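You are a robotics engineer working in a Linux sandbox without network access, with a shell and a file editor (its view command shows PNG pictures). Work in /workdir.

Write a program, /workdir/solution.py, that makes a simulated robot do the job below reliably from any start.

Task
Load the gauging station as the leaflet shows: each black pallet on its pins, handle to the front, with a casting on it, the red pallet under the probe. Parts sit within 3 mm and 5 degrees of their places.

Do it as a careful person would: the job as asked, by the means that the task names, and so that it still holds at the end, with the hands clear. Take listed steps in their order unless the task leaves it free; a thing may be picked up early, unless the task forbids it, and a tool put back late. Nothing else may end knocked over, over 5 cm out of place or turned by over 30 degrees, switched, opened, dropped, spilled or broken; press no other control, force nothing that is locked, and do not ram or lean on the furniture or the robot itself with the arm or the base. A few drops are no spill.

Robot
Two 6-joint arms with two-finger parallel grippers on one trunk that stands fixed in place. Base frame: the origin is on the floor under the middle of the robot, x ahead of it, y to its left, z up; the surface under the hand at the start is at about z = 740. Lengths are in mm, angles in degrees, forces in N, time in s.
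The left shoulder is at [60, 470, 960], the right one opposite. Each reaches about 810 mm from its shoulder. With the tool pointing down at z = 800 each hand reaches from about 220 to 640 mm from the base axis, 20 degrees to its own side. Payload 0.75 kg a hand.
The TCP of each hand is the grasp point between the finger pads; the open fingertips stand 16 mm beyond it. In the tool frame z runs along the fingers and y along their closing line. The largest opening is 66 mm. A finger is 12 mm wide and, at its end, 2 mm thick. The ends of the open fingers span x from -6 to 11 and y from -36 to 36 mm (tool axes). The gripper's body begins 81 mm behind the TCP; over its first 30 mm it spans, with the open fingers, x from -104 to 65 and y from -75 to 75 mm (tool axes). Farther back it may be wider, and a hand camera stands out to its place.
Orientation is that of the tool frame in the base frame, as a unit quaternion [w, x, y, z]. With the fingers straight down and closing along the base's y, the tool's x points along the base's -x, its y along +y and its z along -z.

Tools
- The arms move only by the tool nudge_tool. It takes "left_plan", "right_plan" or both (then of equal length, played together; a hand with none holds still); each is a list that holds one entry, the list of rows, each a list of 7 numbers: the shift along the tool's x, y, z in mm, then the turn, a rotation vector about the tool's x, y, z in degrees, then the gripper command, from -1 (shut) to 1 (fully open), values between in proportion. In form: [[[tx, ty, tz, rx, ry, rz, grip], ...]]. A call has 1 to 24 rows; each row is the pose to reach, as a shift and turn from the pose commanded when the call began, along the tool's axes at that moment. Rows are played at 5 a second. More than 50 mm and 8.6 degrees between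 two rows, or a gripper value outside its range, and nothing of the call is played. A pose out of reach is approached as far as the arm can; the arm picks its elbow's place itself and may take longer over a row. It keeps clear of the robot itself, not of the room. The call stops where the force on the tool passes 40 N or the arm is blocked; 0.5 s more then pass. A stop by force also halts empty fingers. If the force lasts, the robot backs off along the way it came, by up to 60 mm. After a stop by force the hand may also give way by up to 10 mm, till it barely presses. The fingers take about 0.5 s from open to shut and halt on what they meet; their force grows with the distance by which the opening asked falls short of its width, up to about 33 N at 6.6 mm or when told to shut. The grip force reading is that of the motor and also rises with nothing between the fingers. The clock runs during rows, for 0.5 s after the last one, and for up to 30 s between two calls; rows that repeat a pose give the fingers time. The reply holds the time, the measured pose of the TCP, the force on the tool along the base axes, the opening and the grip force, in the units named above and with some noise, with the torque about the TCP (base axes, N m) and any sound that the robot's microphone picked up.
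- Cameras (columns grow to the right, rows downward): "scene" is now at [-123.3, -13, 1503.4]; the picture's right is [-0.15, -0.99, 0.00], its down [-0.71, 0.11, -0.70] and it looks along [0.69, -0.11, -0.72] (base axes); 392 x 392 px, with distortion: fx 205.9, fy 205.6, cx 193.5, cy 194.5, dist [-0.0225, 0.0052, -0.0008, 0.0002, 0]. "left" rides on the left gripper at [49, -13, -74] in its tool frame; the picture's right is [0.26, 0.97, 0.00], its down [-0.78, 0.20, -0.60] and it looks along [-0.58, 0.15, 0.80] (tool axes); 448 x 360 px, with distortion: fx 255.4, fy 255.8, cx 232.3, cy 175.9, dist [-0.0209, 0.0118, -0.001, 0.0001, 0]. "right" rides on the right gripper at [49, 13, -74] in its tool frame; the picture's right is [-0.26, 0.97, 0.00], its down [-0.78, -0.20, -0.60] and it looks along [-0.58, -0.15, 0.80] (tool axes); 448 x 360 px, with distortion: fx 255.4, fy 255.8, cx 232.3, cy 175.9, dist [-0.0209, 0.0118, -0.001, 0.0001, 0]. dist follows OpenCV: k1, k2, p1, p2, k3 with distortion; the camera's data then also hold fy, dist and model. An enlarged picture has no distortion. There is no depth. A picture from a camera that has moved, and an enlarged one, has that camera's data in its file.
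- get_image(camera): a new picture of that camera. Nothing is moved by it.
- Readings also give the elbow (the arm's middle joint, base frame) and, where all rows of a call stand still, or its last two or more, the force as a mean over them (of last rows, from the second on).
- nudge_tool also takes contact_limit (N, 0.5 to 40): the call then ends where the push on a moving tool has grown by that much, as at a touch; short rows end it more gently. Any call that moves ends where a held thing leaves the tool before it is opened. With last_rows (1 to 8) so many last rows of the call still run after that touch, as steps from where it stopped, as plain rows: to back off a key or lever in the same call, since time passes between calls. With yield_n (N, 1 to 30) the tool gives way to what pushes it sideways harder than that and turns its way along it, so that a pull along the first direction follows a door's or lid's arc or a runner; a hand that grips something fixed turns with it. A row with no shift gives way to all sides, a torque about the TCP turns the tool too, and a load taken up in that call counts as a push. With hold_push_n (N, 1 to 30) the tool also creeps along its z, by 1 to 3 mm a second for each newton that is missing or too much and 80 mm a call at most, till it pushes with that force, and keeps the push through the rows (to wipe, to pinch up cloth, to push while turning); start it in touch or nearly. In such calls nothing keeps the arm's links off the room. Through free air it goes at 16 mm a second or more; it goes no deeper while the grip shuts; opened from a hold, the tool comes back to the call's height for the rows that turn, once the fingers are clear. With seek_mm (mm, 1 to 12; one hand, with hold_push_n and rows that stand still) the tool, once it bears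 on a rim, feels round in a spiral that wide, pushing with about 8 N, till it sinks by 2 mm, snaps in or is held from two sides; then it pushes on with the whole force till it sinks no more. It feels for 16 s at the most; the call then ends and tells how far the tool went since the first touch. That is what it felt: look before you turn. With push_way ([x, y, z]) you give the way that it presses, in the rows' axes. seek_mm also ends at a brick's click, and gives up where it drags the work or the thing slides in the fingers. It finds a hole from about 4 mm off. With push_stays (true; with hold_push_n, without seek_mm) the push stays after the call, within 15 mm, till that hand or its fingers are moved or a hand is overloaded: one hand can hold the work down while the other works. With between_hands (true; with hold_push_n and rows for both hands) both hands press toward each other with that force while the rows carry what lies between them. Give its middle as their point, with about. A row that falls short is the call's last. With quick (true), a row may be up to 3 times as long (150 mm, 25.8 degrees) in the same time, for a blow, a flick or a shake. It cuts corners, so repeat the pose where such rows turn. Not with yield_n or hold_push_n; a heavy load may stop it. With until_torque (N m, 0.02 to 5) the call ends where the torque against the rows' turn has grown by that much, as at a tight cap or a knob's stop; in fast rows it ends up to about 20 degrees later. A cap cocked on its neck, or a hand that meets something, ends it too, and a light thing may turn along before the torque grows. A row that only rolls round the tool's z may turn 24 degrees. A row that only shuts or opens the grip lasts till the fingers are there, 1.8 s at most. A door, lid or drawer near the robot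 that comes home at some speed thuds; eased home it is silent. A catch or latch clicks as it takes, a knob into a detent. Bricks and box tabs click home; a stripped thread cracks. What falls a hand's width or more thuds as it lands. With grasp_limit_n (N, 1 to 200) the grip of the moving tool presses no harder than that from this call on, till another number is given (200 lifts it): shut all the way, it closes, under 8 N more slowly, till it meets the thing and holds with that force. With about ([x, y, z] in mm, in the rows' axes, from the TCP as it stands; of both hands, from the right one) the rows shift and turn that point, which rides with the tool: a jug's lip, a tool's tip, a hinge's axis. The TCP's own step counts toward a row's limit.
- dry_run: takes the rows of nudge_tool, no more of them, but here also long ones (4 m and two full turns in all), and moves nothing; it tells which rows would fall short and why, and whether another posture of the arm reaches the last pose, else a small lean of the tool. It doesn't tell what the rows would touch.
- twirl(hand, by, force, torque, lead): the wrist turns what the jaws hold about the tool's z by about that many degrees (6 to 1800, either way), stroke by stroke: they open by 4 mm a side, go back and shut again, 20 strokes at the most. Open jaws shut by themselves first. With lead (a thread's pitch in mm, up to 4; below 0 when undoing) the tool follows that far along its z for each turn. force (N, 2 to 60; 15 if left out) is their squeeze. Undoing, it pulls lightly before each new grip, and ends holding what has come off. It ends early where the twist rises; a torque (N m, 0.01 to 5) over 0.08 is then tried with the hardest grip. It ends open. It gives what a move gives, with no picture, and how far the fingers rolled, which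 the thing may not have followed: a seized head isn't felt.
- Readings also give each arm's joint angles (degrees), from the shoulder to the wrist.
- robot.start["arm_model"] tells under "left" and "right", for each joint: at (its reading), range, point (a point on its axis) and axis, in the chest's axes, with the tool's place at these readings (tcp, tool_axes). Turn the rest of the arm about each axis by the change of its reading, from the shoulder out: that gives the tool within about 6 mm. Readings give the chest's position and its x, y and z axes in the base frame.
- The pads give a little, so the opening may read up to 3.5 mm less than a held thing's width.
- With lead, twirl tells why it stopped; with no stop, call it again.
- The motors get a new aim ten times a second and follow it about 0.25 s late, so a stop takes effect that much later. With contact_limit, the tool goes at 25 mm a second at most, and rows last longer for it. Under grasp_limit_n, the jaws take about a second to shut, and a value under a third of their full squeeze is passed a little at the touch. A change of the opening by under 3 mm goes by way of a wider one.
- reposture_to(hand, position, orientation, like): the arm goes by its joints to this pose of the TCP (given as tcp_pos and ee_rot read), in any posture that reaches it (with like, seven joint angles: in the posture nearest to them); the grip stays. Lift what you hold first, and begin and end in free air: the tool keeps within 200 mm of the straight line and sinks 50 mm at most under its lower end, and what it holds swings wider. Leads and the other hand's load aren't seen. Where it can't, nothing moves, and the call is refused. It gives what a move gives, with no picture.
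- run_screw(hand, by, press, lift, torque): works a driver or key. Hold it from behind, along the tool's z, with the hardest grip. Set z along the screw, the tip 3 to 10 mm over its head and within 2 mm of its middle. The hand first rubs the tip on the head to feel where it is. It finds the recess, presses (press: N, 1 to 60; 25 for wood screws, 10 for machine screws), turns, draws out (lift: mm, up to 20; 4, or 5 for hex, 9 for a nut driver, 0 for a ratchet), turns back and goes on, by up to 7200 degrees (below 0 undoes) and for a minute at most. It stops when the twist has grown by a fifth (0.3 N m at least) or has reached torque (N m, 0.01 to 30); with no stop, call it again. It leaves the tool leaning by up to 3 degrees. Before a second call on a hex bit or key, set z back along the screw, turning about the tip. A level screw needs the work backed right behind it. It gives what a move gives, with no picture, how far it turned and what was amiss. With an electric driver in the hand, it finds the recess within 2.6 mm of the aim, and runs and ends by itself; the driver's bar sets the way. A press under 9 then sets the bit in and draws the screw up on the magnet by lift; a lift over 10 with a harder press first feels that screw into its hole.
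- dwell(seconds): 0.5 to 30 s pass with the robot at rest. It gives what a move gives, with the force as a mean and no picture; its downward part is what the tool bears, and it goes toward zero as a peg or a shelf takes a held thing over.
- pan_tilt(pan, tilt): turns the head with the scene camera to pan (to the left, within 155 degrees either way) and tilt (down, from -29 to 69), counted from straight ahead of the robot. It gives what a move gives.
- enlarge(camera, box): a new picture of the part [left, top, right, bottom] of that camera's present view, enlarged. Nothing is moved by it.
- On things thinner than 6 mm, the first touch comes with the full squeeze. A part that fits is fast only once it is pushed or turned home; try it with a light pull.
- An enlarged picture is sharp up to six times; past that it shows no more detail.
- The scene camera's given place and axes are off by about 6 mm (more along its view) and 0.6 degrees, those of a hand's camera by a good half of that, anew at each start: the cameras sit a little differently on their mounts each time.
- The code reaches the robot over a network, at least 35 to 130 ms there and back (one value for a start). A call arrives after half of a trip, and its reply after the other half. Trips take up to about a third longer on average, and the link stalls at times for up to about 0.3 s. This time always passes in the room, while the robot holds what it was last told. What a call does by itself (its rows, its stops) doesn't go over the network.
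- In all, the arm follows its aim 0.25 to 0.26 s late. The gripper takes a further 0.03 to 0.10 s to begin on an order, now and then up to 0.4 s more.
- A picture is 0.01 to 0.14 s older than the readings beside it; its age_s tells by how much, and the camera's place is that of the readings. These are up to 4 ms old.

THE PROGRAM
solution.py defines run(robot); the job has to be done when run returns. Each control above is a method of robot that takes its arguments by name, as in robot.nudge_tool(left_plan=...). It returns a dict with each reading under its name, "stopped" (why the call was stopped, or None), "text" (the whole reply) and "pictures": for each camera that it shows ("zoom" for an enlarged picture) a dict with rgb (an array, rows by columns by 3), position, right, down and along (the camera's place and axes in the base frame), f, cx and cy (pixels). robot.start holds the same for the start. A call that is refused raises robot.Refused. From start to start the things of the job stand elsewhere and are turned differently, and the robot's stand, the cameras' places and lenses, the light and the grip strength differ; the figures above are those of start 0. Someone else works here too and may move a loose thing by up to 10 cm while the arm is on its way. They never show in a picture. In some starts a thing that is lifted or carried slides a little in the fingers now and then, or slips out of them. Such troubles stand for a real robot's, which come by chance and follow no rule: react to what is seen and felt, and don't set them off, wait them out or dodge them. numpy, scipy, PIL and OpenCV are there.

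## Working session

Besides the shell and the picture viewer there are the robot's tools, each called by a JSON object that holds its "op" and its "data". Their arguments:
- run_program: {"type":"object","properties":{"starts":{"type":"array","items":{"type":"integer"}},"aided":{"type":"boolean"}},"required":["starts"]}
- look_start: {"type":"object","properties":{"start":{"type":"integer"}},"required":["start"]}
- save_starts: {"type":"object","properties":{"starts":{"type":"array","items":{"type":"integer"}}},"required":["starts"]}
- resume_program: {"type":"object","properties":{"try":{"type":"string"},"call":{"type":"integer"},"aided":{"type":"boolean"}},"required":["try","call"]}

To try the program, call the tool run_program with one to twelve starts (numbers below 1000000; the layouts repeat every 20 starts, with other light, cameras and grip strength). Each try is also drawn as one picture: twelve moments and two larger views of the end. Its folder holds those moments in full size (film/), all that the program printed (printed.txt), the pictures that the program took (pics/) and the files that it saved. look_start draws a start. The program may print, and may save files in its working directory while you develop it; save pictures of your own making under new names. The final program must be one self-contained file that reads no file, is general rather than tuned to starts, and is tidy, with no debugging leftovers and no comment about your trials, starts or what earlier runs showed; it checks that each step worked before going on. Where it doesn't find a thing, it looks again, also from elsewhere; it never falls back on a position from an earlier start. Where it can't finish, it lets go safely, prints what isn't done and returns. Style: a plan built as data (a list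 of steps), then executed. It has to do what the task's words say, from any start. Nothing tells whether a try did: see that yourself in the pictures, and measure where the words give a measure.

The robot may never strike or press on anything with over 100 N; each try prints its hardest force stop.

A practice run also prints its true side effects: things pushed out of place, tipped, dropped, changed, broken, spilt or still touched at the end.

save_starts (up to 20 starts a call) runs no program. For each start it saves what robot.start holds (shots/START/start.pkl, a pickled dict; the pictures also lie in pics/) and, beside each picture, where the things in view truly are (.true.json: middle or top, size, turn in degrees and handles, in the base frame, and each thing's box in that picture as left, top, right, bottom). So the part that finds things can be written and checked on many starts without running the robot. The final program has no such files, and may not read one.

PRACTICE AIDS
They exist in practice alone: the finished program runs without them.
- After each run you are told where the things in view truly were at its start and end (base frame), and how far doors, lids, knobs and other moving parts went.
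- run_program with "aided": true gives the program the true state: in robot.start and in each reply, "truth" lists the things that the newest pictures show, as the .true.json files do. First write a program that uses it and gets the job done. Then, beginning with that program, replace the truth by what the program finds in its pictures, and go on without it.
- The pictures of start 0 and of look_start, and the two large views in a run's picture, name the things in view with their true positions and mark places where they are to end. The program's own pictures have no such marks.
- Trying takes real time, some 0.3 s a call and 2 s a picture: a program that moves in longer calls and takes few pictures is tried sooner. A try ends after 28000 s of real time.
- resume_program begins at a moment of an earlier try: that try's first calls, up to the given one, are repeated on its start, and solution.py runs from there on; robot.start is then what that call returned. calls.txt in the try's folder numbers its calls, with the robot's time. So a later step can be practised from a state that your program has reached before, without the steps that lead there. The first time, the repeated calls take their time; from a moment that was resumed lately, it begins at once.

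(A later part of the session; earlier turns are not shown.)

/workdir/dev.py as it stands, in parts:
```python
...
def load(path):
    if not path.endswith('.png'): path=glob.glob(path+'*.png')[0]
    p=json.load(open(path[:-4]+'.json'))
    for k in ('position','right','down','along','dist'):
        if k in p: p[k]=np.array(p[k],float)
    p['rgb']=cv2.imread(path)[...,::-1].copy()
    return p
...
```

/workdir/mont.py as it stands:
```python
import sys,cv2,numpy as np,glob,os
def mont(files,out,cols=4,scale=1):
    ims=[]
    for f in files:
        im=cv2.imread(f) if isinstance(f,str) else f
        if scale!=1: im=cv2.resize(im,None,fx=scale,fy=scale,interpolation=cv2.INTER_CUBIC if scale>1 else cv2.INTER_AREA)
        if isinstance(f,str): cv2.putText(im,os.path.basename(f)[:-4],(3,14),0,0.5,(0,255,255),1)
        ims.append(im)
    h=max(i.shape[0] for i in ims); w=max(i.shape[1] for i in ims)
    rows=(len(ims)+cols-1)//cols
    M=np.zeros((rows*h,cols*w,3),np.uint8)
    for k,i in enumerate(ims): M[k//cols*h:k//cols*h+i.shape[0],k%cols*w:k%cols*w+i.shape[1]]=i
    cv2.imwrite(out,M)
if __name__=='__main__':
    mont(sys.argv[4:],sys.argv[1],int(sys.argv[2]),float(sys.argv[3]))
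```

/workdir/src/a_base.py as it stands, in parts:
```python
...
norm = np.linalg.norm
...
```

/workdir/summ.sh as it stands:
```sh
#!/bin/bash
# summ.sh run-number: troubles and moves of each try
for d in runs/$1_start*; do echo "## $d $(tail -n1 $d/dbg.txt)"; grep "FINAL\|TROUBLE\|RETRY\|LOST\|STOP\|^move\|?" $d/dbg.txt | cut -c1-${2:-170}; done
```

{"op": "run_program", "data": {"starts": [200,202,203,206,210,217]}}

```text
start 200: the program ran to its end; ended at 977 s after 419 calls; force stops 0; side effects: none; picture: runs/049_start200/film.png
truly, at the start (base frame, mm): small pallet middle [343.0, 215.0, 757.0], turned 179.0 degrees; small casting middle [399.0, -23.0, 754.0], turned -115.0 degrees; small pallet middle [577.0, 264.0, 757.0], turned 145.0 degrees; small casting middle [379.0, -119.0, 754.0], turned -56.0 degrees; small pallet middle [376.0, -473.0, 757.0], turned 34.0 degrees; small casting middle [383.0, -214.0, 754.0], turned -39.0 degrees; small master pallet middle [560.0, -468.0, 759.0], turned 88.0 degrees; casting tray middle [380.0, -119.0, 747.0], turned -90.0 degrees
truly, at the end (base frame, mm): small pallet middle [536.0, -65.0, 819.0], turned -90.0 degrees; small casting middle [560.0, 35.0, 834.0], turned -150.0 degrees; small pallet middle [536.0, 35.0, 819.0], turned -90.0 degrees; small casting middle [560.0, -65.0, 834.0], turned -29.0 degrees; small pallet middle [536.0, -165.0, 819.0], turned -90.0 degrees; small casting middle [560.0, -164.0, 834.0], turned -30.0 degrees; small master pallet middle [560.0, -334.0, 779.0], turned 0.0 degrees
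The left arm was stopped: stopped in row 10 (left hand): the held thing left the tool; the commanded pose is now the measured one
For the black pallet in the left nest: the black pallet has slipped out of the fingers.
The right arm was stopped: stopped in row 12 (right hand): the held thing left the tool; the commanded pose is now the measured one
For the red pallet under the probe: the red pallet has slipped out of the fingers.
The station is loaded.

start 202: the program ran to its end; ended at 902 s after 384 calls; force stops 0; side effects: none; picture: runs/049_start202/film.png
truly, at the start (base frame, mm): small pallet middle [321.0, 175.0, 757.0], turned 177.0 degrees; small casting middle [325.0, -50.0, 754.0], turned -148.0 degrees; small pallet middle [510.0, 210.0, 757.0], turned 176.0 degrees; small casting middle [329.0, -160.0, 754.0], turned -52.0 degrees; small pallet middle [360.0, -468.0, 757.0], turned 29.0 degrees; small casting middle [340.0, -254.0, 754.0], turned -35.0 degrees; small master pallet middle [607.0, -471.0, 759.0], turned 80.0 degrees; casting tray middle [329.0, -160.0, 747.0], turned -86.0 degrees
truly, at the end (base frame, mm): small pallet middle [486.0, -65.0, 819.0], turned -90.0 degrees; small casting middle [510.0, 36.0, 834.0], turned -150.0 degrees; small pallet middle [486.0, 35.0, 819.0], turned -90.0 degrees; small casting middle [510.0, -64.0, 834.0], turned -30.0 degrees; small pallet middle [486.0, -165.0, 819.0], turned -90.0 degrees; small casting middle [510.0, -165.0, 834.0], turned -30.0 degrees; small master pallet middle [510.0, -334.0, 779.0], turned 0.0 degrees
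The left arm was stopped: stopped in row 9 (left hand): the held thing left the tool; the commanded pose is now the measured one
For the black pallet in the left nest: the black pallet has slipped out of the fingers.
the casting has turned in the fingers
The station is loaded.

start 203: the program ran to its end; ended at 776 s after 337 calls; force stops 0; side effects: none; picture: runs/049_start203/film.png
truly, at the start (base frame, mm): small pallet middle [250.0, 403.0, 757.0], turned -175.0 degrees; small casting middle [294.0, 145.0, 754.0], turned -81.0 degrees; small pallet middle [412.0, 429.0, 757.0], turned 179.0 degrees; small casting middle [277.0, 52.0, 754.0], turned -64.0 degrees; small pallet middle [255.0, -198.0, 757.0], turned 10.0 degrees; small casting middle [256.0, -52.0, 754.0], turned -89.0 degrees; small master pallet middle [410.0, -321.0, 759.0], turned -67.0 degrees; casting tray middle [277.0, 52.0, 747.0], turned -98.0 degrees
truly, at the end (base frame, mm): small pallet middle [436.0, 135.0, 819.0], turned -90.0 degrees; small casting middle [460.0, 235.0, 834.0], turned -90.0 degrees; small pallet middle [436.0, 235.0, 819.0], turned -90.0 degrees; small casting middle [460.0, 134.0, 834.0], turned -90.0 degrees; small pallet middle [436.0, 35.0, 819.0], turned -90.0 degrees; small casting middle [460.0, 35.0, 834.0], turned 30.0 degrees; small master pallet middle [460.0, -134.0, 779.0], turned 1.0 degrees
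The left arm was stopped: stopped in row 11 (left hand): the held thing left the tool; the commanded pose is now the measured one
For the black pallet in the left nest: the black pallet has slipped out of the fingers.
The left arm was stopped: stopped in row 9 (left hand): the held thing left the tool; the commanded pose is now the measured one
For the black pallet in the left nest: the black pallet has slipped out of the fingers.
The station is loaded.

start 206: the program ran to its end; ended at 942 s after 407 calls; force stops 0; side effects: none; picture: runs/049_start206/film.png
truly, at the start (base frame, mm): small pallet middle [353.0, 290.0, 757.0], turned -167.0 degrees; small casting middle [404.0, 54.0, 754.0], turned -77.0 degrees; small pallet middle [518.0, 412.0, 757.0], turned 163.0 degrees; small casting middle [394.0, -41.0, 754.0], turned -60.0 degrees; small pallet middle [363.0, -331.0, 757.0], turned 19.0 degrees; small casting middle [391.0, -136.0, 754.0], turned -43.0 degrees; small master pallet middle [528.0, -348.0, 759.0], turned -11.0 degrees; casting tray middle [394.0, -41.0, 747.0], turned -94.0 degrees
truly, at the end (base frame, mm): small pallet middle [536.0, 85.0, 819.0], turned -90.0 degrees; small casting middle [560.0, 185.0, 834.0], turned -90.0 degrees; small pallet middle [536.0, 185.0, 819.0], turned -90.0 degrees; small casting middle [561.0, 85.0, 834.0], turned -30.0 degrees; small pallet middle [536.0, -15.0, 819.0], turned -90.0 degrees; small casting middle [561.0, -14.0, 834.0], turned -90.0 degrees; small master pallet middle [560.0, -184.0, 779.0], turned 0.0 degrees
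The right arm was stopped: stopped in row 23 (right hand): the held thing left the tool; the commanded pose is now the measured one
For the black pallet in the right nest: the black pallet has slipped out of the fingers.
For the black pallet in the right nest: the right hand doesn't get round the black pallet.
The station is loaded.

start 210: the program ran to its end; ended at 859 s after 365 calls; force stops 0; side effects: none; picture: runs/049_start210/film.png
truly, at the start (base frame, mm): small pallet middle [417.0, 384.0, 757.0], turned 178.0 degrees; small casting middle [457.0, 227.0, 754.0], turned -87.0 degrees; small pallet middle [609.0, 417.0, 757.0], turned 160.0 degrees; small casting middle [430.0, 135.0, 754.0], turned -70.0 degrees; small pallet middle [425.0, -260.0, 757.0], turned -4.0 degrees; small casting middle [411.0, 42.0, 754.0], turned -53.0 degrees; small master pallet middle [591.0, -332.0, 759.0], turned 85.0 degrees; casting tray middle [430.0, 135.0, 747.0], turned -104.0 degrees
truly, at the end (base frame, mm): small pallet middle [586.0, 85.0, 819.0], turned -90.0 degrees; small casting middle [610.0, 185.0, 834.0], turned -90.0 degrees; small pallet middle [586.0, 185.0, 819.0], turned -90.0 degrees; small casting middle [611.0, 84.0, 834.0], turned -150.0 degrees; small pallet middle [586.0, -15.0, 819.0], turned -90.0 degrees; small casting middle [610.0, -15.0, 834.0], turned -91.0 degrees; small master pallet middle [610.0, -184.0, 779.0], turned 1.0 degrees
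The station is loaded.

start 217: the program ran to its end; ended at 1106 s after 470 calls; force stops 0; side effects: none; picture: runs/049_start217/film.png
truly, at the start (base frame, mm): small pallet middle [395.0, 351.0, 757.0], turned -174.0 degrees; small casting middle [395.0, 18.0, 754.0], turned -74.0 degrees; small pallet middle [600.0, 382.0, 757.0], turned 179.0 degrees; small casting middle [408.0, -75.0, 754.0], turned 152.0 degrees; small pallet middle [414.0, -337.0, 757.0], turned 13.0 degrees; small casting middle [393.0, -172.0, 754.0], turned -40.0 degrees; small master pallet middle [579.0, -338.0, 759.0], turned -74.0 degrees; casting tray middle [390.0, -77.0, 747.0], turned -91.0 degrees
truly, at the end (base frame, mm): small pallet middle [586.0, 85.0, 819.0], turned -90.0 degrees; small casting middle [611.0, 185.0, 834.0], turned -30.0 degrees; small pallet middle [586.0, 185.0, 819.0], turned -90.0 degrees; small casting middle [610.0, 85.0, 834.0], turned 90.0 degrees; small pallet middle [586.0, -15.0, 819.0], turned -90.0 degrees; small casting middle [610.0, -14.0, 834.0], turned -90.0 degrees; small master pallet middle [610.0, -184.0, 779.0], turned 0.0 degrees
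The right arm was stopped: stopped in row 11 (right hand): the held thing left the tool; the commanded pose is now the measured one
For the black pallet in the right nest: the black pallet has slipped out of the fingers.
For the casting in the left nest: the casting has turned in the fingers.
the right hand doesn't see the casting
the casting has turned in the fingers
The station is loaded.
```

```bash
cd /workdir && cp -r src src_bak8 && ./summ.sh 049 150 | grep -v "STOP"
```

```text
## runs/049_start200 842 149
move black right 0.96 raw 1.0 grip z [ 0.  0. -1.] at -69.0 seat from [ 356.93 -443.27  740.      0.      0.    123.77]
   FINAL [ 0.03  0.71  0.81 -0.1   0.14 -0.08]
move black left 0.34 raw 1.0 grip z [ 0.  0. -1.] at -69.0 [333.28 113.56] from [338.61 201.07 740.    -0.    -0.   -90.91]
move black right 0.91 raw 0.58 grip z [-0.    0.34 -0.94] at -69.0 seat from [332.96 107.01 740.     0.     0.     0.61]
   FINAL [ 0.63 -0.26  0.44 -0.39 -0.02  0.11]
move black left 0.52 raw 0.92 grip z [ 0.    0.34 -0.94] at -69.0 [542.54 264.6 ] from [ 558.34  254.32  740.     -0.     -0.   -124.97]
LOST at [ 567.24  250.93  792.58    1.65   -2.26 -124.29] width 0.0
TROUBLE the black pallet has slipped out of the fingers
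move black left 0.52 raw 0.92 grip z [ 0.    0.34 -0.94] at -69.0 [542.54 264.6 ] from [ 560.91  254.43  740.     -0.     -0.   -124.99]
move black left 0.96 raw 0.92 grip z [-0.   -0.34 -0.94] at -69.0 seat from [547.03 255.11 740.     0.     0.   -20.65]
   FINAL [ 0.37 -0.23  0.46  0.23 -0.27  0.02]
move casting right 1.05 raw 0.95 grip z [ 0.17  0.   -0.98] at 1.0 seat from [ 379.11 -204.57  744.      0.      0.     -8.74]
   FINAL [ 0.69  0.75 -1.03 -0.1   0.12  0.01]
move casting right 0.85 raw 0.85 grip z [ 0.5   0.   -0.87] at -2.0 seat from [ 375.43 -109.58  744.      0.      0.    -25.67]
   FINAL [-0.21  0.03  0.49  0.08 -0.25  0.79]
move casting left 0.8 raw 0.56 grip z [-0.5   0.   -0.87] at 7.0 seat from [395.11 -13.4  744.     0.     0.   -24.82]
   FINAL [-0.73  0.68 -0.28 -0.15  0.1  -0.06]
move red right 0.51 raw 0.86 grip z [ 0.   -0.17 -0.98] at -0.0 [ 516.1  -455.54] from [ 529.7  -455.43  740.      0.      0.    178.58]
move red right 0.76 raw 0.7 grip z [ 0.29  0.   -0.96] at -73.0 seat from [ 517.68 -451.43  740.      0.      0.     79.87]
LOST at [ 465.47 -440.28  794.42   -0.12   -0.13   80.39] width 0.0
TROUBLE the red pallet has slipped out of the fingers
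move red right 0.77 raw 0.7 grip z [ 0.29  0.   -0.96] at -73.0 seat from [ 464.99 -448.7   740.      0.      0.     88.64]
   FINAL [-0.4  -0.88 -1.01  0.05  0.13 -0.  ]
## runs/049_start202 821 155
move black right 0.97 raw 1.0 grip z [ 0.  0. -1.] at -69.0 seat from [ 352.6  -451.48  740.      0.      0.    118.69]
   FINAL [-0.02  0.58  1.51 -0.46  0.16  0.2 ]
move black left 0.38 raw 0.41 grip z [ 0.   -0.64 -0.77] at -69.0 seat from [323.23 146.22 740.    -0.    -0.   -93.6 ]
   FINAL [-0.1   0.13  0.76  0.3  -0.26 -0.26]
move black left 0.68 raw 0.7 grip z [ 0.29  0.   -0.96] at -73.0 seat from [511.66 181.84 740.    -0.    -0.   -94.04]
LOST at [514.36 171.93 849.31   0.59  -1.34 -90.51] width 0.0
TROUBLE the black pallet has slipped out of the fingers
move black left 0.68 raw 0.7 grip z [ 0.29  0.   -0.96] at -73.0 seat from [514.12 180.58 740.    -0.    -0.   -93.66]
   FINAL [-0.34  0.01  0.35  0.23 -0.01  0.07]
move casting right 1.09 raw 1.0 grip z [ 0.  0. -1.] at 3.0 seat from [ 344.61 -258.98  744.      0.      0.     -4.51]
   FINAL [-0.18  0.04 -0.7  -0.11  0.12  0.3 ]
move casting right 0.98 raw 0.9 grip z [ 0.34  0.   -0.94] at -1.0 seat from [ 333.08 -164.42  744.      0.      0.    -21.38]
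RETRY the casting has turned in the fingers
   FINAL [0.5  0.38 0.38 0.27 0.12 0.27]
move casting left 0.81 raw 0.52 grip z [ 0.34  0.   -0.94] at -1.0 seat from [329.38 -54.35 744.     0.     0.     1.6 ]
   FINAL [-0.51  0.37 -0.45  0.11  0.09 -0.05]
move red right 0.52 raw 0.81 grip z [ 0.   -0.17 -0.98] at -0.0 [ 534.23 -469.02] from [ 587.63 -469.89  740.      0.      0.    169.69]
move red right 0.6 raw 1.0 grip z [ 0.  0. -1.] at -69.0 [ 534.23 -469.02] from [ 534.94 -468.93  738.72   -0.1    -0.13   80.21]
move red right 0.76 raw 0.7 grip z [ 0.29  0.   -0.96] at -73.0 seat from [ 534.11 -468.29  740.4    -0.15   -0.34   80.28]
   FINAL [-0.72 -2.05 -1.58 -0.08  0.42 -0.15]
## runs/049_start203 688 121
move black right 0.47 raw 0.46 grip z [ 0.    0.34 -0.94] at -69.0 seat from [ 254.46 -177.89  740.      0.      0.     99.42]
   FINAL [-0.02  0.15  1.15 -0.14  0.09  0.17]
move black left 0.96 raw 0.88 grip z [-0.   -0.17 -0.98] at -69.0 seat from [255.66 374.84 740.     0.     0.   -84.99]
   FINAL [ 0.29 -0.44  0.07 -0.06  0.37  0.05]
move black left 1.0 raw 1.0 grip z [ 0.  0. -1.] at -69.0 seat from [415.1  400.55 740.    -0.    -0.   -91.11]
LOST at [418.75 400.23 779.96   0.4   -0.41 -91.06] width 0.1
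TROUBLE the black pallet has slipped out of the fingers
move black left 1.0 raw 1.0 grip z [ 0.  0. -1.] at -69.0 seat from [418.75 400.23 740.96   0.4   -0.41 -91.06]
LOST at [380.12 370.92 820.37   0.71  -0.79 -90.86] width 0.0
TROUBLE the black pallet has slipped out of the fingers
move black left 1.0 raw 1.0 grip z [ 0.  0. -1.] at -69.0 seat from [407.73 401.53 740.    -0.    -0.   -90.62]
   FINAL [ 0.13 -0.73  0.81  0.04 -0.    0.08]
move casting left 0.73 raw 0.46 grip z [-0.5   0.   -0.87] at 7.0 seat from [259.46 -55.69 744.     0.     0.     1.33]
   FINAL [-0.18 -0.27 -0.66  0.12 -0.08 -0.01]
move casting left 1.07 raw 0.91 grip z [ 0.  0. -1.] at 3.0 seat from [281.01  48.29 744.     0.     0.    26.25]
   FINAL [ 1.01 -0.31 -0.51 -0.02  0.03 -0.16]
move casting left 1.05 raw 0.91 grip z [ 0.  0. -1.] at 3.0 seat from [297.96 141.81 744.     0.     0.     8.99]
   FINAL [-0.09  0.56 -0.68  0.06 -0.01 -0.05]
move red right 0.46 raw 0.48 grip z [ 0.27  0.34 -0.9 ] at -72.0 seat from [ 435.38 -315.15  740.      0.      0.     23.03]
   FINAL [0.23 0.15 0.1  0.22 0.11 0.62]
## runs/049_start206 813 144
move black right 0.57 raw 1.0 grip z [ 0.  0. -1.] at -69.0 [ 346.32 -311.32] from [ 361.82 -304.54  740.      0.      0.    108.81]
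move black right 0.61 raw 0.67 grip z [ 0.29  0.17 -0.94] at -73.0 seat from [ 345.41 -312.1   740.26   -0.2    -0.02  140.2 ]
LOST at [ 368.78 -190.38  850.83    1.11   -0.61  -16.07] width 0.0
TROUBLE the black pallet has slipped out of the fingers
move black right 0.49 raw 0.34 grip z [ 0.    0.5  -0.87] at -69.0 seat from [ 391.4  -248.45  740.      0.      0.    -79.99]
TROUBLE the right hand doesn't get round the black pallet
move black right 0.55 raw 0.7 grip z [ 0.  0. -1.] at 0.0 [ 376.33 -341.32] from [ 388.33 -245.94  740.      0.      0.    -85.86]
move black right 0.64 raw 0.67 grip z [ 0.29  0.17 -0.94] at -73.0 seat from [ 373.85 -340.86  740.     -0.     -0.   -100.67]
   FINAL [ 0.45  0.84  0.52 -0.13  0.09  0.1 ]
move black left 0.93 raw 0.92 grip z [-0.   -0.34 -0.94] at -69.0 seat from [364.65 270.2  740.     0.     0.   -76.86]
   FINAL [ 0.29 -0.27  0.83  0.4  -0.14  0.09]
move black left 0.98 raw 1.0 grip z [ 0.  0. -1.] at -69.0 seat from [ 517.31  392.21  740.     -0.     -0.   -106.83]
   FINAL [ 0.23 -0.82  1.04  0.37 -0.07  0.16]
move casting right 0.53 raw 0.95 grip z [-0.17  0.   -0.98] at 4.0 [ 376.31 -251.32] from [ 405.49 -123.58  744.      0.      0.    -14.29]
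move casting right 0.6 raw 0.56 grip z [ 0.64  0.   -0.77] at -4.0 seat from [ 376.73 -250.9   737.3     0.07    0.    139.98]
   FINAL [ 0.65  0.29  0.12 -0.04 -0.21  0.68]
move casting left 0.74 raw 0.62 grip z [-0.5   0.   -0.87] at 7.0 seat from [400.94 -36.99 744.     0.     0.    30.24]
   FINAL [-0.37 -0.09 -0.38 -0.14  0.17  0.02]
move casting left 1.04 raw 0.76 grip z [ 0.17  0.   -0.98] at 1.0 seat from [411.58  57.61 744.     0.     0.    13.31]
   FINAL [ 0.52 -0.38  0.11 -0.07  0.01 -0.01]
move red right 0.76 raw 0.7 grip z [ 0.29  0.   -0.96] at -73.0 seat from [ 539.65 -321.19  740.      0.      0.     78.48]
   FINAL [ 0.57 -0.72 -0.43  0.01  0.23  0.02]
## runs/049_start210 766 141
move black right 0.48 raw 1.0 grip z [ 0.  0. -1.] at -69.0 [ 387.01 -220.45] from [ 423.68 -231.06  740.      0.      0.     85.33]
move black right 0.65 raw 0.64 grip z [ 0.27  0.34 -0.9 ] at -73.0 seat from [ 393.19 -222.53  740.      0.      0.    -79.3 ]
   FINAL [ 0.26  0.05  0.9  -0.28  0.08 -0.73]
move black left 0.88 raw 0.88 grip z [-0.   -0.5  -0.87] at -69.0 seat from [413.35 364.68 740.    -0.    -0.   -91.54]
   FINAL [-0.56 -0.66 -2.55 -0.36  0.7   0.19]
move black left 0.52 raw 0.51 grip z [ 0.27  0.34 -0.9 ] at -73.0 seat from [ 597.87  399.49  740.     -0.     -0.   -109.74]
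   FINAL [ 0.42 -0.49  0.87  0.19 -0.24  0.01]
move casting left 0.4 raw 0.34 grip z [ 0.77  0.   -0.64] at -5.0 seat from [408.43  47.14 744.     0.     0.   -22.75]
   FINAL [ 0.12 -0.57  0.18  0.34  0.05 -0.8 ]
move casting left 0.59 raw 0.6 grip z [-0.5   0.   -0.87] at 7.0 seat from [427.97 140.34 744.     0.     0.    19.81]
   FINAL [-0.7   0.02 -0.14 -0.14 -0.    0.25]
move casting left 0.77 raw 0.67 grip z [ 0.34  0.   -0.94] at -1.0 seat from [454.99 231.67 744.     0.     0.     2.83]
   FINAL [ 0.78  0.25 -0.82 -0.01 -0.03  0.15]
move red right 0.53 raw 0.86 grip z [ 0.   -0.17 -0.98] at -0.0 [ 537.2  -310.14] from [ 564.04 -324.35  740.      0.      0.    175.4 ]
move red right 0.76 raw 0.7 grip z [ 0.29  0.   -0.96] at -73.0 seat from [ 538.96 -310.57  743.94   -0.4    -0.6    79.86]
   FINAL [ 0.39 -0.41 -0.21  0.24  0.28  0.22]
## runs/049_start217 958 185
move black right 0.55 raw 1.0 grip z [ 0.  0. -1.] at -69.0 [ 393.72 -412.06] from [ 414.04 -322.24  740.      0.      0.    102.94]
move black right 0.62 raw 0.64 grip z [ 0.27  0.34 -0.9 ] at -73.0 seat from [ 394.52 -412.75  740.8    -0.2    -0.16  119.88]
LOST at [ 398.85 -412.    781.93   -1.26   -0.99  119.97] width 0.0
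TROUBLE the black pallet has slipped out of the fingers
move black right 0.62 raw 0.64 grip z [ 0.27  0.34 -0.9 ] at -73.0 seat from [ 394.11 -410.47  740.      0.      0.    119.27]
   FINAL [ 0.14  0.5   0.83 -0.22  0.13  0.12]
move black left 0.83 raw 0.88 grip z [-0.   -0.5  -0.87] at -69.0 seat from [403.   319.39 740.     0.     0.   -84.5 ]
   FINAL [ 0.12 -0.58  0.59  0.41  0.59 -0.21]
move black left 0.62 raw 0.61 grip z [ 0.29  0.17 -0.94] at -73.0 seat from [603.38 349.4  740.    -0.    -0.   -91.48]
   FINAL [-0.01 -0.01 -0.2   0.33 -0.33  0.4 ]
move casting right 0.38 raw 0.34 grip z [ 0.77  0.   -0.64] at -5.0 seat from [ 399.58 -179.61  744.      0.      0.     -9.78]
   FINAL [0.46 0.43 0.3  0.2  0.02 0.13]
move casting left 0.11 raw 0.22 grip z [ 0.5   0.   -0.87] at -2.0 [425.4  157.85] from [414.23 -82.17 744.     0.     0.     1.98]
move casting left 0.47 raw 0.84 grip z [ 0.34  0.   -0.94] at -1.0 [395.66 247.94] from [406.61   8.86 744.     0.     0.    15.58]
move casting left 0.6 raw 0.57 grip z [-0.64  0.   -0.77] at 8.0 seat from [425.48 149.09 744.     0.     0.   -19.68]
   FINAL [ 0.04 -0.2  -0.4  -0.01  0.35  0.41]
move casting left 0.64 raw 0.63 grip z [-0.34  0.   -0.94] at 6.0 seat from [395.37 248.33 736.91  -0.23   0.38 -99.72]
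TROUBLE the casting has turned in the fingers
move casting left 0.51 raw 1.0 grip z [-0.34  0.   -0.94] at 6.0 [515.84 307.58] from [614.92 178.88 862.81   2.98  -2.25 119.68]
move casting left 0.91 raw 0.9 grip z [-0.34  0.   -0.94] at 6.0 seat from [518.91 306.96 742.13  -0.77  -0.25 100.03]
RETRY the right hand doesn't see the casting
RETRY the casting has turned in the fingers
   FINAL [-0.46  0.61 -0.21  0.26  0.01 -0.2 ]
move red right 0.53 raw 0.52 grip z [ 0.29  0.   -0.96] at -73.0 seat from [ 607.8  -341.18  740.      0.      0.     15.5 ]
   FINAL [ 0.15 -1.09 -0.92  0.05  0.28  0.37]
```

```bash
cd /workdir && cat > h7.py <<'E'
import pickle,sys,glob,numpy as np
np.set_printoptions(precision=1,suppress=True,linewidth=200)
for run in sorted(sum([glob.glob(f'runs/{a}*') for a in sys.argv[1:]],[])):
    C=pickle.load(open(run+'/calls.pkl','rb'))
    for i,(n,name,k,r) in enumerate(C):
        if r.get('stopped') and 'left the tool' in r['stopped']:
            h='left' if 'left_plan' in k else 'right'; print('##',run,n,r['stopped'][:30])
            for n2,name2,k2,r2 in C[i-3:i+1]:
                if h+'_plan' not in k2: continue
                P=np.array(k2[h+'_plan'][0]); d=np.linalg.norm(np.diff(np.vstack([np.zeros(3),P[:,:3]]),axis=0),axis=1); a=np.linalg.norm(np.diff(np.vstack([np.zeros(3),P[:,3:6]]),axis=0),axis=1)
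                print('  ',n2,'t',r2['clock'],'pos',np.array(r2[h+'_tcp_pos']),'w',r2[h+'_width'],'ff',r2[h+'_finger_force'],'F',np.array(r2[h+'_force']),'steps',d.round().astype(int),'turn',a.round().astype(int).max())
E
python3 h7.py 049
```

```text
## runs/049_start200 130 stopped in row 10 (left hand):
   127 t 289.4 pos [604.6 303.2 773.3] w 66.1 ff 0.0 F [ 0.2 -0.2 -1.4] steps [13  4  3  1  0  0  0  9] turn 1
   128 t 291.3 pos [604.2 302.7 773.1] w 66.0 ff 0.1 F [-0.8  0.3  1.2] steps [ 3 14  0  0  0 17] turn 2
   129 t 293.6 pos [603.8 302.2 773.1] w 58.1 ff 33.0 F [ 0.7 -0.5  0.5] steps [0 0 0 0 0 0 0 0] turn 0
   130 t 296.1 pos [609.7 300.5 824.3] w 0.0 ff 25.3 F [-0.5  0.2  0.6] steps [29  4 11  7  7  6  4  1  0  0  0 20] turn 3
## runs/049_start200 363 stopped in row 12 (right hand)
   360 t 852.0 pos [ 520.7 -536.7  768.4] w 65.5 ff 0.1 F [0.9 0.9 3.7] steps [13  3  2  0  0  0 10] turn 1
   361 t 854.4 pos [ 519.3 -536.5  767.9] w 61.9 ff 32.7 F [-1.5  0.7  0.1] steps [0 0 0 0 0 0 0 0] turn 0
   362 t 857.4 pos [ 519.6 -537.1  804.9] w 61.9 ff 33.1 F [ 4.4 -1.9 -6. ] steps [23  4  6  9  7  6  4  1  0  0  0 13] turn 2
   363 t 860.5 pos [ 467.5 -524.6  821.2] w 0.0 ff 23.8 F [ 3.2 -0.7 -0.5] steps [11  6 10 12 12 10  7  3 16  3  5  7  9 10 11 11 11 11 10  9  8  6  4  3] turn 3
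## runs/049_start202 121 stopped in row 9 (left hand): 
   118 t 255.6 pos [515.2 259.  763.8] w 66.0 ff 0.1 F [-1.1  0.5  1.7] steps [10  4  2  0  0  0  8] turn 1
   119 t 258.2 pos [515.3 258.9 763.7] w 62.3 ff 26.3 F [-2.   1.3 -0.6] steps [0 0 0 0 0 0 0 0] turn 0
   120 t 261.2 pos [516.3 258.3 801.2] w 62.3 ff 25.5 F [ 1.2 -0.5 -5.1] steps [23  4  6 10  7  6  4  1  0  0  0 15] turn 2
   121 t 265.4 pos [513.3 250.2 870.9] w 0.0 ff 20.1 F [-5.7  1.  -0.6] steps [23 20 20  8  6  3  5  6  7  8  9  9  9  9  8  8  7  6  4  3  1 15  3  5] turn 4
## runs/049_start203 105 stopped in row 11 (left hand):
   102 t 227.6 pos [416.8 475.5 780.5] w 66.0 ff 0.1 F [-0.5 -0.3 -0.4] steps [10  7  7  3  0  0  0  7] turn 1
   103 t 230.0 pos [416.4 474.6 772.1] w 66.0 ff 0.0 F [-1.5  0.1  2.4] steps [8 3 3 1 0 0 0 8] turn 1
   104 t 232.4 pos [416.5 474.5 772.1] w 57.8 ff 28.2 F [-0.1  0.5  1.4] steps [0 0 0 0 0 0 0 0] turn 0
   105 t 235.1 pos [419.5 474.2 812.2] w 0.1 ff 22.2 F [-0.2 -0.1 -0.4] steps [13  6  6  7  7  6  4  1  0  0  0  9] turn 1
## runs/049_start203 126 stopped in row 9 (left hand): 
   123 t 264.8 pos [416.2 474.7 772. ] w 65.9 ff 0.1 F [-2.5 -0.2  5.2] steps [4 3 3 2 0 0 0 3] turn 0
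   124 t 267.2 pos [416.4 474.7 772.1] w 57.7 ff 27.4 F [-0.7  0.   4.9] steps [0 0 0 0 0 0 0 0] turn 0
   125 t 270.2 pos [415.4 474.8 805.4] w 57.7 ff 27.7 F [ 2.5  0.3 -4.8] steps [10  6  6  7  7  6  4  1  0  0  0  7] turn 1
   126 t 272.8 pos [377.9 445.5 851.9] w 0.0 ff 22.0 F [-3.1 -0.1  0.7] steps [ 5  5  8 10 12 13 14 13 12 10  7  5  2  7  1  3  4  4  5  6  7  8  8  9] turn 4
## runs/049_start206 52 stopped in row 23 (right hand)
   49 t 97.3 pos [ 396.8 -362.7  764.7] w 62.6 ff 21.1 F [-2.5 -0.6  0.9] steps [0 0 0 0 0 0 0 0] turn 0
   50 t 100.4 pos [ 395.9 -362.9  799.1] w 62.6 ff 20.4 F [ 2.9  0.8 -6.2] steps [13  4  6  8  7  6  4  1  0  0  0  8] turn 1
   51 t 107.8 pos [ 363.2 -317.4  837.4] w 62.6 ff 21.1 F [ 4.5  2.  -6.5] steps [2 8 2 2 3 3 4 4 4 4 4 4 4 2 2 3 3 3 3 4 4 4 4 5] turn 8
   52 t 113.0 pos [ 293.3 -174.4  874. ] w 0.0 ff 16.3 F [-1.3 -2.6 -0.5] steps [ 5  5  5  6  6  6  6  7  7  7  7  7  7  7  7 14 14 13 13 12 11 10  8  7] turn 7
## runs/049_start217 50 stopped in row 11 (right hand)
   47 t 100.9 pos [ 427.3 -464.7  773.6] w 66.0 ff 0.1 F [-1.3 -0.3  0.3] steps [11  7  7  3  0  0  0  9] turn 1
   48 t 102.9 pos [ 428.7 -464.6  767.3] w 65.9 ff 0.2 F [0.8 0.  3.6] steps [9 4 3 0 0 0 6] turn 1
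   49 t 105.3 pos [ 428.6 -464.3  767.5] w 62.3 ff 32.9 F [-0.8 -0.5  2. ] steps [0 0 0 0 0 0 0 0] turn 0
   50 t 107.9 pos [ 431.1 -463.6  807.5] w 0.0 ff 25.6 F [-1.5 -0.3  0.6] steps [16  4  6  7 10  6  4  1  0  0  0 10] turn 2
```

```bash
cd /workdir && grep -v "^check\|   find" runs/049_start217/dbg.txt | awk '/casting in the left nest/{f=1} f' | cut -c1-190 | head -120; grep -v "^check\|   find" runs/049_start202/dbg.txt | grep -B8 -A12 RETRY | cut -c1-190
```

```text
===== casting in the left nest 669 call 323
move casting left 0.64 raw 0.63 grip z [-0.34  0.   -0.94] at 6.0 seat from [395.37 248.33 736.91  -0.23   0.38 -99.72]
76 left sights casting 1.00/132
   corr left q [-20.3  17.5 114.9 -27.1  47.3 -82. ] shift [ 9.35 -6.85  1.36] twist [-0.59  2.61  4.7 ]
77 left sights casting 1.00/132
   corr left q [-22.6  24.1 117.2 -30.7  37.8 -73.2] shift [ 9.25 -5.67  0.55] twist [0.02 2.64 4.96]
   at grip [ 0.68  0.2   0.02  0.06 -0.04 -0.21]
   width 54.3
78 right sights station 0.93/247
   corr right q [  42.4   36.9   57.6   19.    36.7 -126.4] shift [ 3.83 -7.56 -3.3 ] twist [-1.16 -0.39  1.54]
79 right casting 0.77/89
   off [-1.91  0.93  4.87  0.84  2.26  8.64]
80 right sights station 0.90/453
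   corr right q [  42.4   36.9   57.6   19.    36.7 -126.4] shift [ 3.96 -6.86 -1.78] twist [-1.49 -0.26  1.43]
81 right casting 0.94/102
   off [ -1.07   1.57   1.38   0.46  -0.78 -11.45]
82 right casting 0.95/110
   off [ 1.46 -0.31 -3.42  0.28 -0.18  0.09]
   LOAD [ 2.52 -0.02 42.16  0.02 -0.08 -0.07] shift [ 8.88 -7.25  3.28] twist [-1.84  3.26  2.2 ]
83 right casting 0.96/118
   off [ 0.31 -0.04  0.05 -0.04  0.14  0.16]
   LOAD [-0.68 -0.35 18.02 -0.21  0.2   0.23] shift [ 8.7  -6.92  3.31] twist [-1.95  3.15  2.35]
84 right casting 0.98/125
   off [ 1.05 -0.48  0.04 -0.36 -4.18 -0.08]
   LOAD [ 0.31 -0.81  1.27 -0.55 -3.84  0.06] shift [ 9.31 -7.31  3.71] twist [1.89 4.85 2.42]
85 right casting 0.94/118
   off [ 0.12 -0.37  0.29 -0.15  0.16 -0.48]
   LOAD [-1.05 -0.38 17.71 -0.29  0.3  -0.58] shift [ 9.53 -6.97  3.99] twist [1.85 4.64 1.94]
86 right casting 0.95/123
   off [ 1.96  0.09  0.5  -0.2  -5.95 -0.27]
   LOAD [ 1.29 -0.06  1.79 -0.44 -5.67 -0.43] shift [ 9.62 -7.43  4.96] twist [7.18 7.31 1.86]
87 right casting 0.90/113
   off [ 0.18 -0.79  0.98 -0.01  0.23 -0.29]
   LOAD [ 0.44 -1.12 18.34 -0.03  0.3  -0.11] shift [10.18 -6.78  5.92] twist [7.   7.17 1.57]
88 right casting 0.98/125
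   off [ 1.9  -0.16 -0.05 -0.26 -5.54 -0.19]
   LOAD [ 1.44 -0.17  1.87 -0.33 -5.42 -0.23] shift [10.41 -7.05  6.32] twist [11.98  9.61  1.54]
89 right casting 0.94/120
   off [-0.05 -0.88  0.98  0.07  0.16 -0.42]
   LOAD [-0.54 -0.95 18.6  -0.2   0.19 -0.49] shift [11.22 -6.57  7.29] twist [11.85  9.55  1.11]
90 right casting 0.97/124
   off [ 1.06 -0.2   0.02  0.08 -3.26  0.01]
TROUBLE the casting has turned in the fingers
move casting left 0.51 raw 1.0 grip z [-0.34  0.   -0.94] at 6.0 [515.84 307.58] from [614.92 178.88 862.81   2.98  -2.25 119.68]
91 survey 
things s l t r b* b* c* b* c c*
===== casting in the left nest 779 call 377
move casting left 0.91 raw 0.9 grip z [-0.34  0.   -0.94] at 6.0 seat from [518.91 306.96 742.13  -0.77  -0.25 100.03]
92 left sights casting 1.00/132
   corr left q [ -9.   28.   96.9 -24.8  50.2 -93.7] shift [ 8.41 -6.54  6.07] twist [-2.19  1.67  2.07]
93 left sights casting 1.00/132
   corr left q [-11.   34.4  98.4 -25.6  41.2 -90.1] shift [ 8.58 -6.16  5.32] twist [-1.45  1.55  2.41]
   at grip [-0.32  0.13  1.11 -0.14 -0.09  0.06]
   width 53.5
94 right sights station 0.82/301
   corr right q [ 58.4  32.8  68.9 -25.4  34.6  70.1] shift [ 3.1  -5.55  1.72] twist [-1.37 -1.38  0.68]
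95 right casting 0.79/72
   off [21.18 12.45  5.93 10.25 -5.13 -8.24]
96 right sights station 0.81/463
   corr right q [ 58.4  32.8  68.8 -25.4  34.6  70.1] shift [ 3.45 -5.82  1.3 ] twist [-1.36 -1.32  0.74]
97 right casting 0.51/41
   off [ 0.84  1.9   0.17 -1.02  2.17  1.38]
RETRY the right hand doesn't see the casting
98 right sights station 0.80/282
   corr right q [ 76.4  30.9  85.5 -88.6  50.2 -42.5] shift [ 1.92 -1.97  8.28] twist [-0.51 -1.46  0.46]
99 right casting 0.75/70
   off [ 32.62  19.23  14.53  10.27  -7.54 -11.34]
RETRY the casting has turned in the fingers
100 right sights station 0.83/441
   corr right q [  71.1   42.    71.6  -83.3   39.4 -133. ] shift [ 2.4  -3.45  7.08] twist [-0.74 -1.65  0.54]
101 right casting 0.85/99
   off [-4.27 -4.02 -5.9   1.54  0.76  3.51]
102 right sights station 0.79/589
   corr right q [  71.1   42.    71.6  -83.4   39.4 -132.8] shift [ 2.24 -3.12  7.66] twist [-0.81 -1.55  0.54]
103 right casting 0.86/70
   off [ 4.17  1.55  2.    0.93 -0.47 -3.46]
104 right casting 0.76/84
   off [ 0.96  1.05 -3.06 -0.06 -0.3   0.03]
   LOAD [ 0.5   0.75 45.1   0.14 -0.19  0.01] shift [ 7.76 -4.2  -1.67] twist [-3.85  1.53  2.45]
105 right casting 0.91/69
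   off [-0.08 -0.5   0.39 -0.1   0.07  0.36]
   LOAD [ 1.59 -1.59 11.67 -0.43 -0.35  0.32] shift [ 7.83 -3.77 -1.29] twist [-3.75  1.45  2.8 ]
106 right casting 0.89/71
   off [-0.03  0.05 -0.17  0.12 -0.03 -0.21]
   LOAD [-0.53  0.29 19.96  0.31  0.23 -0.21] shift [ 7.86 -3.76 -1.45] twist [-3.87  1.48  2.59]
107 right casting 0.94/61
   off [ 0.5   0.21  0.33  0.61  0.94 -0.31]
   LOAD [-0.82  0.31  0.98  0.76  1.16 -0.15] shift [ 7.06 -3.75 -1.23] twist [-4.5   0.57  2.24]
108 right casting 0.84/109
   off [ 0.39  0.29 -1.19 -0.5  -1.15 -0.05]
   FINAL [-0.46  0.61 -0.21  0.26  0.01 -0.2 ]
109 survey 
things s l t r b* b* c* b* c* c*
===== red pallet under the probe 888 call 428
move red right 0.53 raw 0.52 grip z [ 0.29  0.   -0.96] at -73.0 seat from [ 607.8  -341.18  740.      0.      0.     15.5 ]
110 right sights red 0.93/151
   corr right q [ 13.   23.3 102.7   1.5  36.8  86.6] shift [ 5.28 -6.57 -0.88] twist [-2.3   0.14  1.79]
111 right sights red 0.91/128
   corr right q [ 12.3  30.5 102.6   6.   29.2  84. ] shift [ 5.42 -5.62 -0.86] twist [-2.04  0.2   1.95]
   at grip [ 0.72  0.62  1.8   0.01 -0.22  0.31]
   width 62.3
112 left sights station 0.90/183
   corr left q [-60.3  38.6  53.6  14.7  52.3 -62.6] shift [ 8.4  -1.89 -3.04] twist [-1.74  2.97  2.67]
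113 left red 0.80/114
   off [-4.98 -3.91 -1.49 -0.87 -3.16 -1.42]
114 left sights station 0.88/278
   corr left q [-60.3  38.5  53.7  14.7  52.2 -62.6] shift [ 8.07 -2.64 -2.29] twist [-1.62  3.08  2.67]
115 left red 0.82/118
   off [ 4.38  4.94  4.36  0.74 -0.95  0.8 ]
116 left red 0.83/121
   off [-1.32 -0.79 -0.61  0.08  0.15 -0.33]
   LOAD [-104.75    0.74   31.37    0.14    0.14   -0.18] shift [ 4.02 -9.21 -3.53] twist [1.93 0.05 1.03]
117 left red 0.82/101
   off [ 0.82  0.8   0.79 -0.24 -0.22  0.33]
   LOAD [-53.77  -0.77  15.11  -0.47  -0.21   0.32] shift [ 3.54 -8.47 -3.01] twist [ 2.14 -0.19  1.36]
118 left red 0.78/112
   off [-0.23 -1.24 -0.   -0.21  0.22 -0.52]
   LOAD [ 0.15 -0.8  13.66 -0.21  0.15 -0.23] shift [ 4.04 -8.62 -2.72] twist [ 1.92 -0.4   0.85]
119 left red 0.79/116
   off [ 0.52  0.7   0.24 -0.07 -0.13  0.18]
59 right sights casting 0.92/140
   corr right q [ 57.6  26.3 111.3 -25.2  41.8 105. ] shift [6.3  0.06 1.77] twist [-2.97 -1.45  6.9 ]
   at grip [-0.08  0.04  0.11  0.06  0.06 -0.03]
   width 51.9
60 left sights station 0.80/377
   corr left q [ -23.5   38.2   52.8  -49.    75.8 -124. ] shift [ 5.57 -3.58 11.14] twist [-3.14 -0.81  3.77]
61 left casting 0.78/67
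   off [ -1.83  25.64  35.61  -3.51  12.25 -17.55]
RETRY the casting has turned in the fingers
62 left sights station 0.82/405
   corr left q [-66.4   9.4 103.4  46.1  36.6 -67.2] shift [-12.68 -11.93   1.79] twist [-3.89  2.06 -0.24]
63 left casting 0.84/81
   off [ 1.15 -3.38  4.98 -0.8  -4.39 -2.  ]
64 left sights station 0.81/602
   corr left q [-66.4   9.4 103.4  46.2  36.6 -67.2] shift [-12.38 -12.25   2.78] twist [-3.81  2.31 -0.22]
65 left casting 0.90/77
   off [-2.24  0.73  1.56 -0.91  0.91 -0.35]
66 left casting 0.85/96
   off [-0.87 -0.76 -4.    0.12  0.35 -0.15]
   LOAD [-0.91 -0.95 41.    0.05  0.29 -0.08] shift [ 3.25 -2.64  4.06] twist [-4.77 -4.41  4.33]
67 left casting 0.89/77
```

```bash
cd /workdir && grep -v "   find" runs/049_start206/dbg.txt | awk '/LOST/{f=1} f' | cut -c1-190 | head -60; cd runs/049_start206;  python3 ../../mont.py ../../view/m.png 2 1 d007.jpg d008.jpg d009.jpg d010.jpg
```

```text
LOST at [ 368.78 -190.38  850.83    1.11   -0.61  -16.07] width 0.0
TROUBLE the black pallet has slipped out of the fingers
check leaflet 1.0 78 [3.1 1. ]
check tray 0.58 31 [2.2 1.2]
check red 0.96 179 [0.1 0.1]
check black 0.96 189 [0.5 0.2]
check black 0.92 169 [0.4 0.3]
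check casting 0.98 130 [0.7 0.3]
check casting 0.97 128 [0.8 0.4]
check casting 0.33 38 [2.4 0.8]
check black 0.23 39 [1.1 1.5]
check casting 0.3 39 [2.5 0.5]
   found black [ 391.4  -248.45  740.      0.      0.    -79.99] 0.87 165 raw z 745.0 tilt 5.0
check casting 0.31 37 [2.5 0.6]
   found casting [ 405.49 -123.58  744.      0.      0.    -14.29] 0.96 127 raw z 734.0 tilt 3.0
7 survey 
things s l t r b b c c b c
===== black pallet in the right nest 132 call 62
move black right 0.49 raw 0.34 grip z [ 0.    0.5  -0.87] at -69.0 seat from [ 391.4  -248.45  740.      0.      0.    -79.99]
8 right sights black 0.88/135
   corr right q [ 54.5  12.4 124.8 -46.6  28.9  83.4] shift [ 12.33   3.98 -11.36] twist [-7.25 -0.63  0.62]
9 right sights black 0.85/119
   corr right q [ 51.1  17.  128.2 -66.4  16.7 105.4] shift [ 14.31   1.56 -10.8 ] twist [-7.14 -1.24  0.58]
   at grip [-5.27  3.1   4.6   0.76  0.77  0.04]
   at grip [-5.46  2.1   3.42  0.55  0.99 -0.28]
   at grip [-5.23  1.97  3.31  0.29  0.81  0.01]
TROUBLE the right hand doesn't get round the black pallet
check leaflet 1.0 78 [3.2 1. ]
check tray 0.56 35 [0.8 1.3]
check red 0.96 178 [0.1 0.1]
check black 0.96 188 [0.5 0.2]
check black 0.92 168 [0.5 0.3]
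check casting 0.99 131 [1.  0.4]
check casting 0.97 128 [1.3 0.3]
check black 0.43 80 [2.7 1.7]
check casting 0.96 127 [2.1 1.3]
check black 0.43 80 [2.7 1.7]
   found black [ 388.33 -245.94  740.      0.      0.    -85.86] 0.89 165 raw z 745.0 tilt 5.0
10 survey 
things s l t r b b c c c b
===== black pallet in the right nest 184 call 83
move black right 0.55 raw 0.7 grip z [ 0.  0. -1.] at 0.0 [ 376.33 -341.32] from [ 388.33 -245.94  740.      0.      0.    -85.86]
11 right sights black 0.94/150
   corr right q [ 34.2  17.7 107.2  -0.2  55.4  30.4] shift [ 8.24  9.43 -5.39] twist [-5.81  1.2   1.59]
12 right sights black 0.91/118
   corr right q [ 31.6  20.5 114.3   6.2  41.3  24.6] shift [ 8.45  5.64 -4.6 ] twist [-5.62  1.14  1.69]
   at grip [-0.45  1.33  0.89  0.26 -0.08  0.09]
   width 16.8
check leaflet 1.0 78 [3.2 1. ]
check tray 0.56 37 [1.  1.2]
check red 0.96 178 [0.2 0.1]
check black 0.95 187 [0.5 0.2]
check black 0.92 169 [0.5 0.3]
check casting 0.99 131 [1.  0.3]
check casting 0.97 128 [1.3 0.3]
check casting 0.96 127 [2.1 1.4]
check black 0.96 181 [4.5 0.6]
check black 0.96 181 [4.5 0.6]
   found black [ 373.85 -340.86  740.     -0.     -0.   -100.67] 0.96 180 raw z 741.0 tilt 0.0
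13 survey 
```

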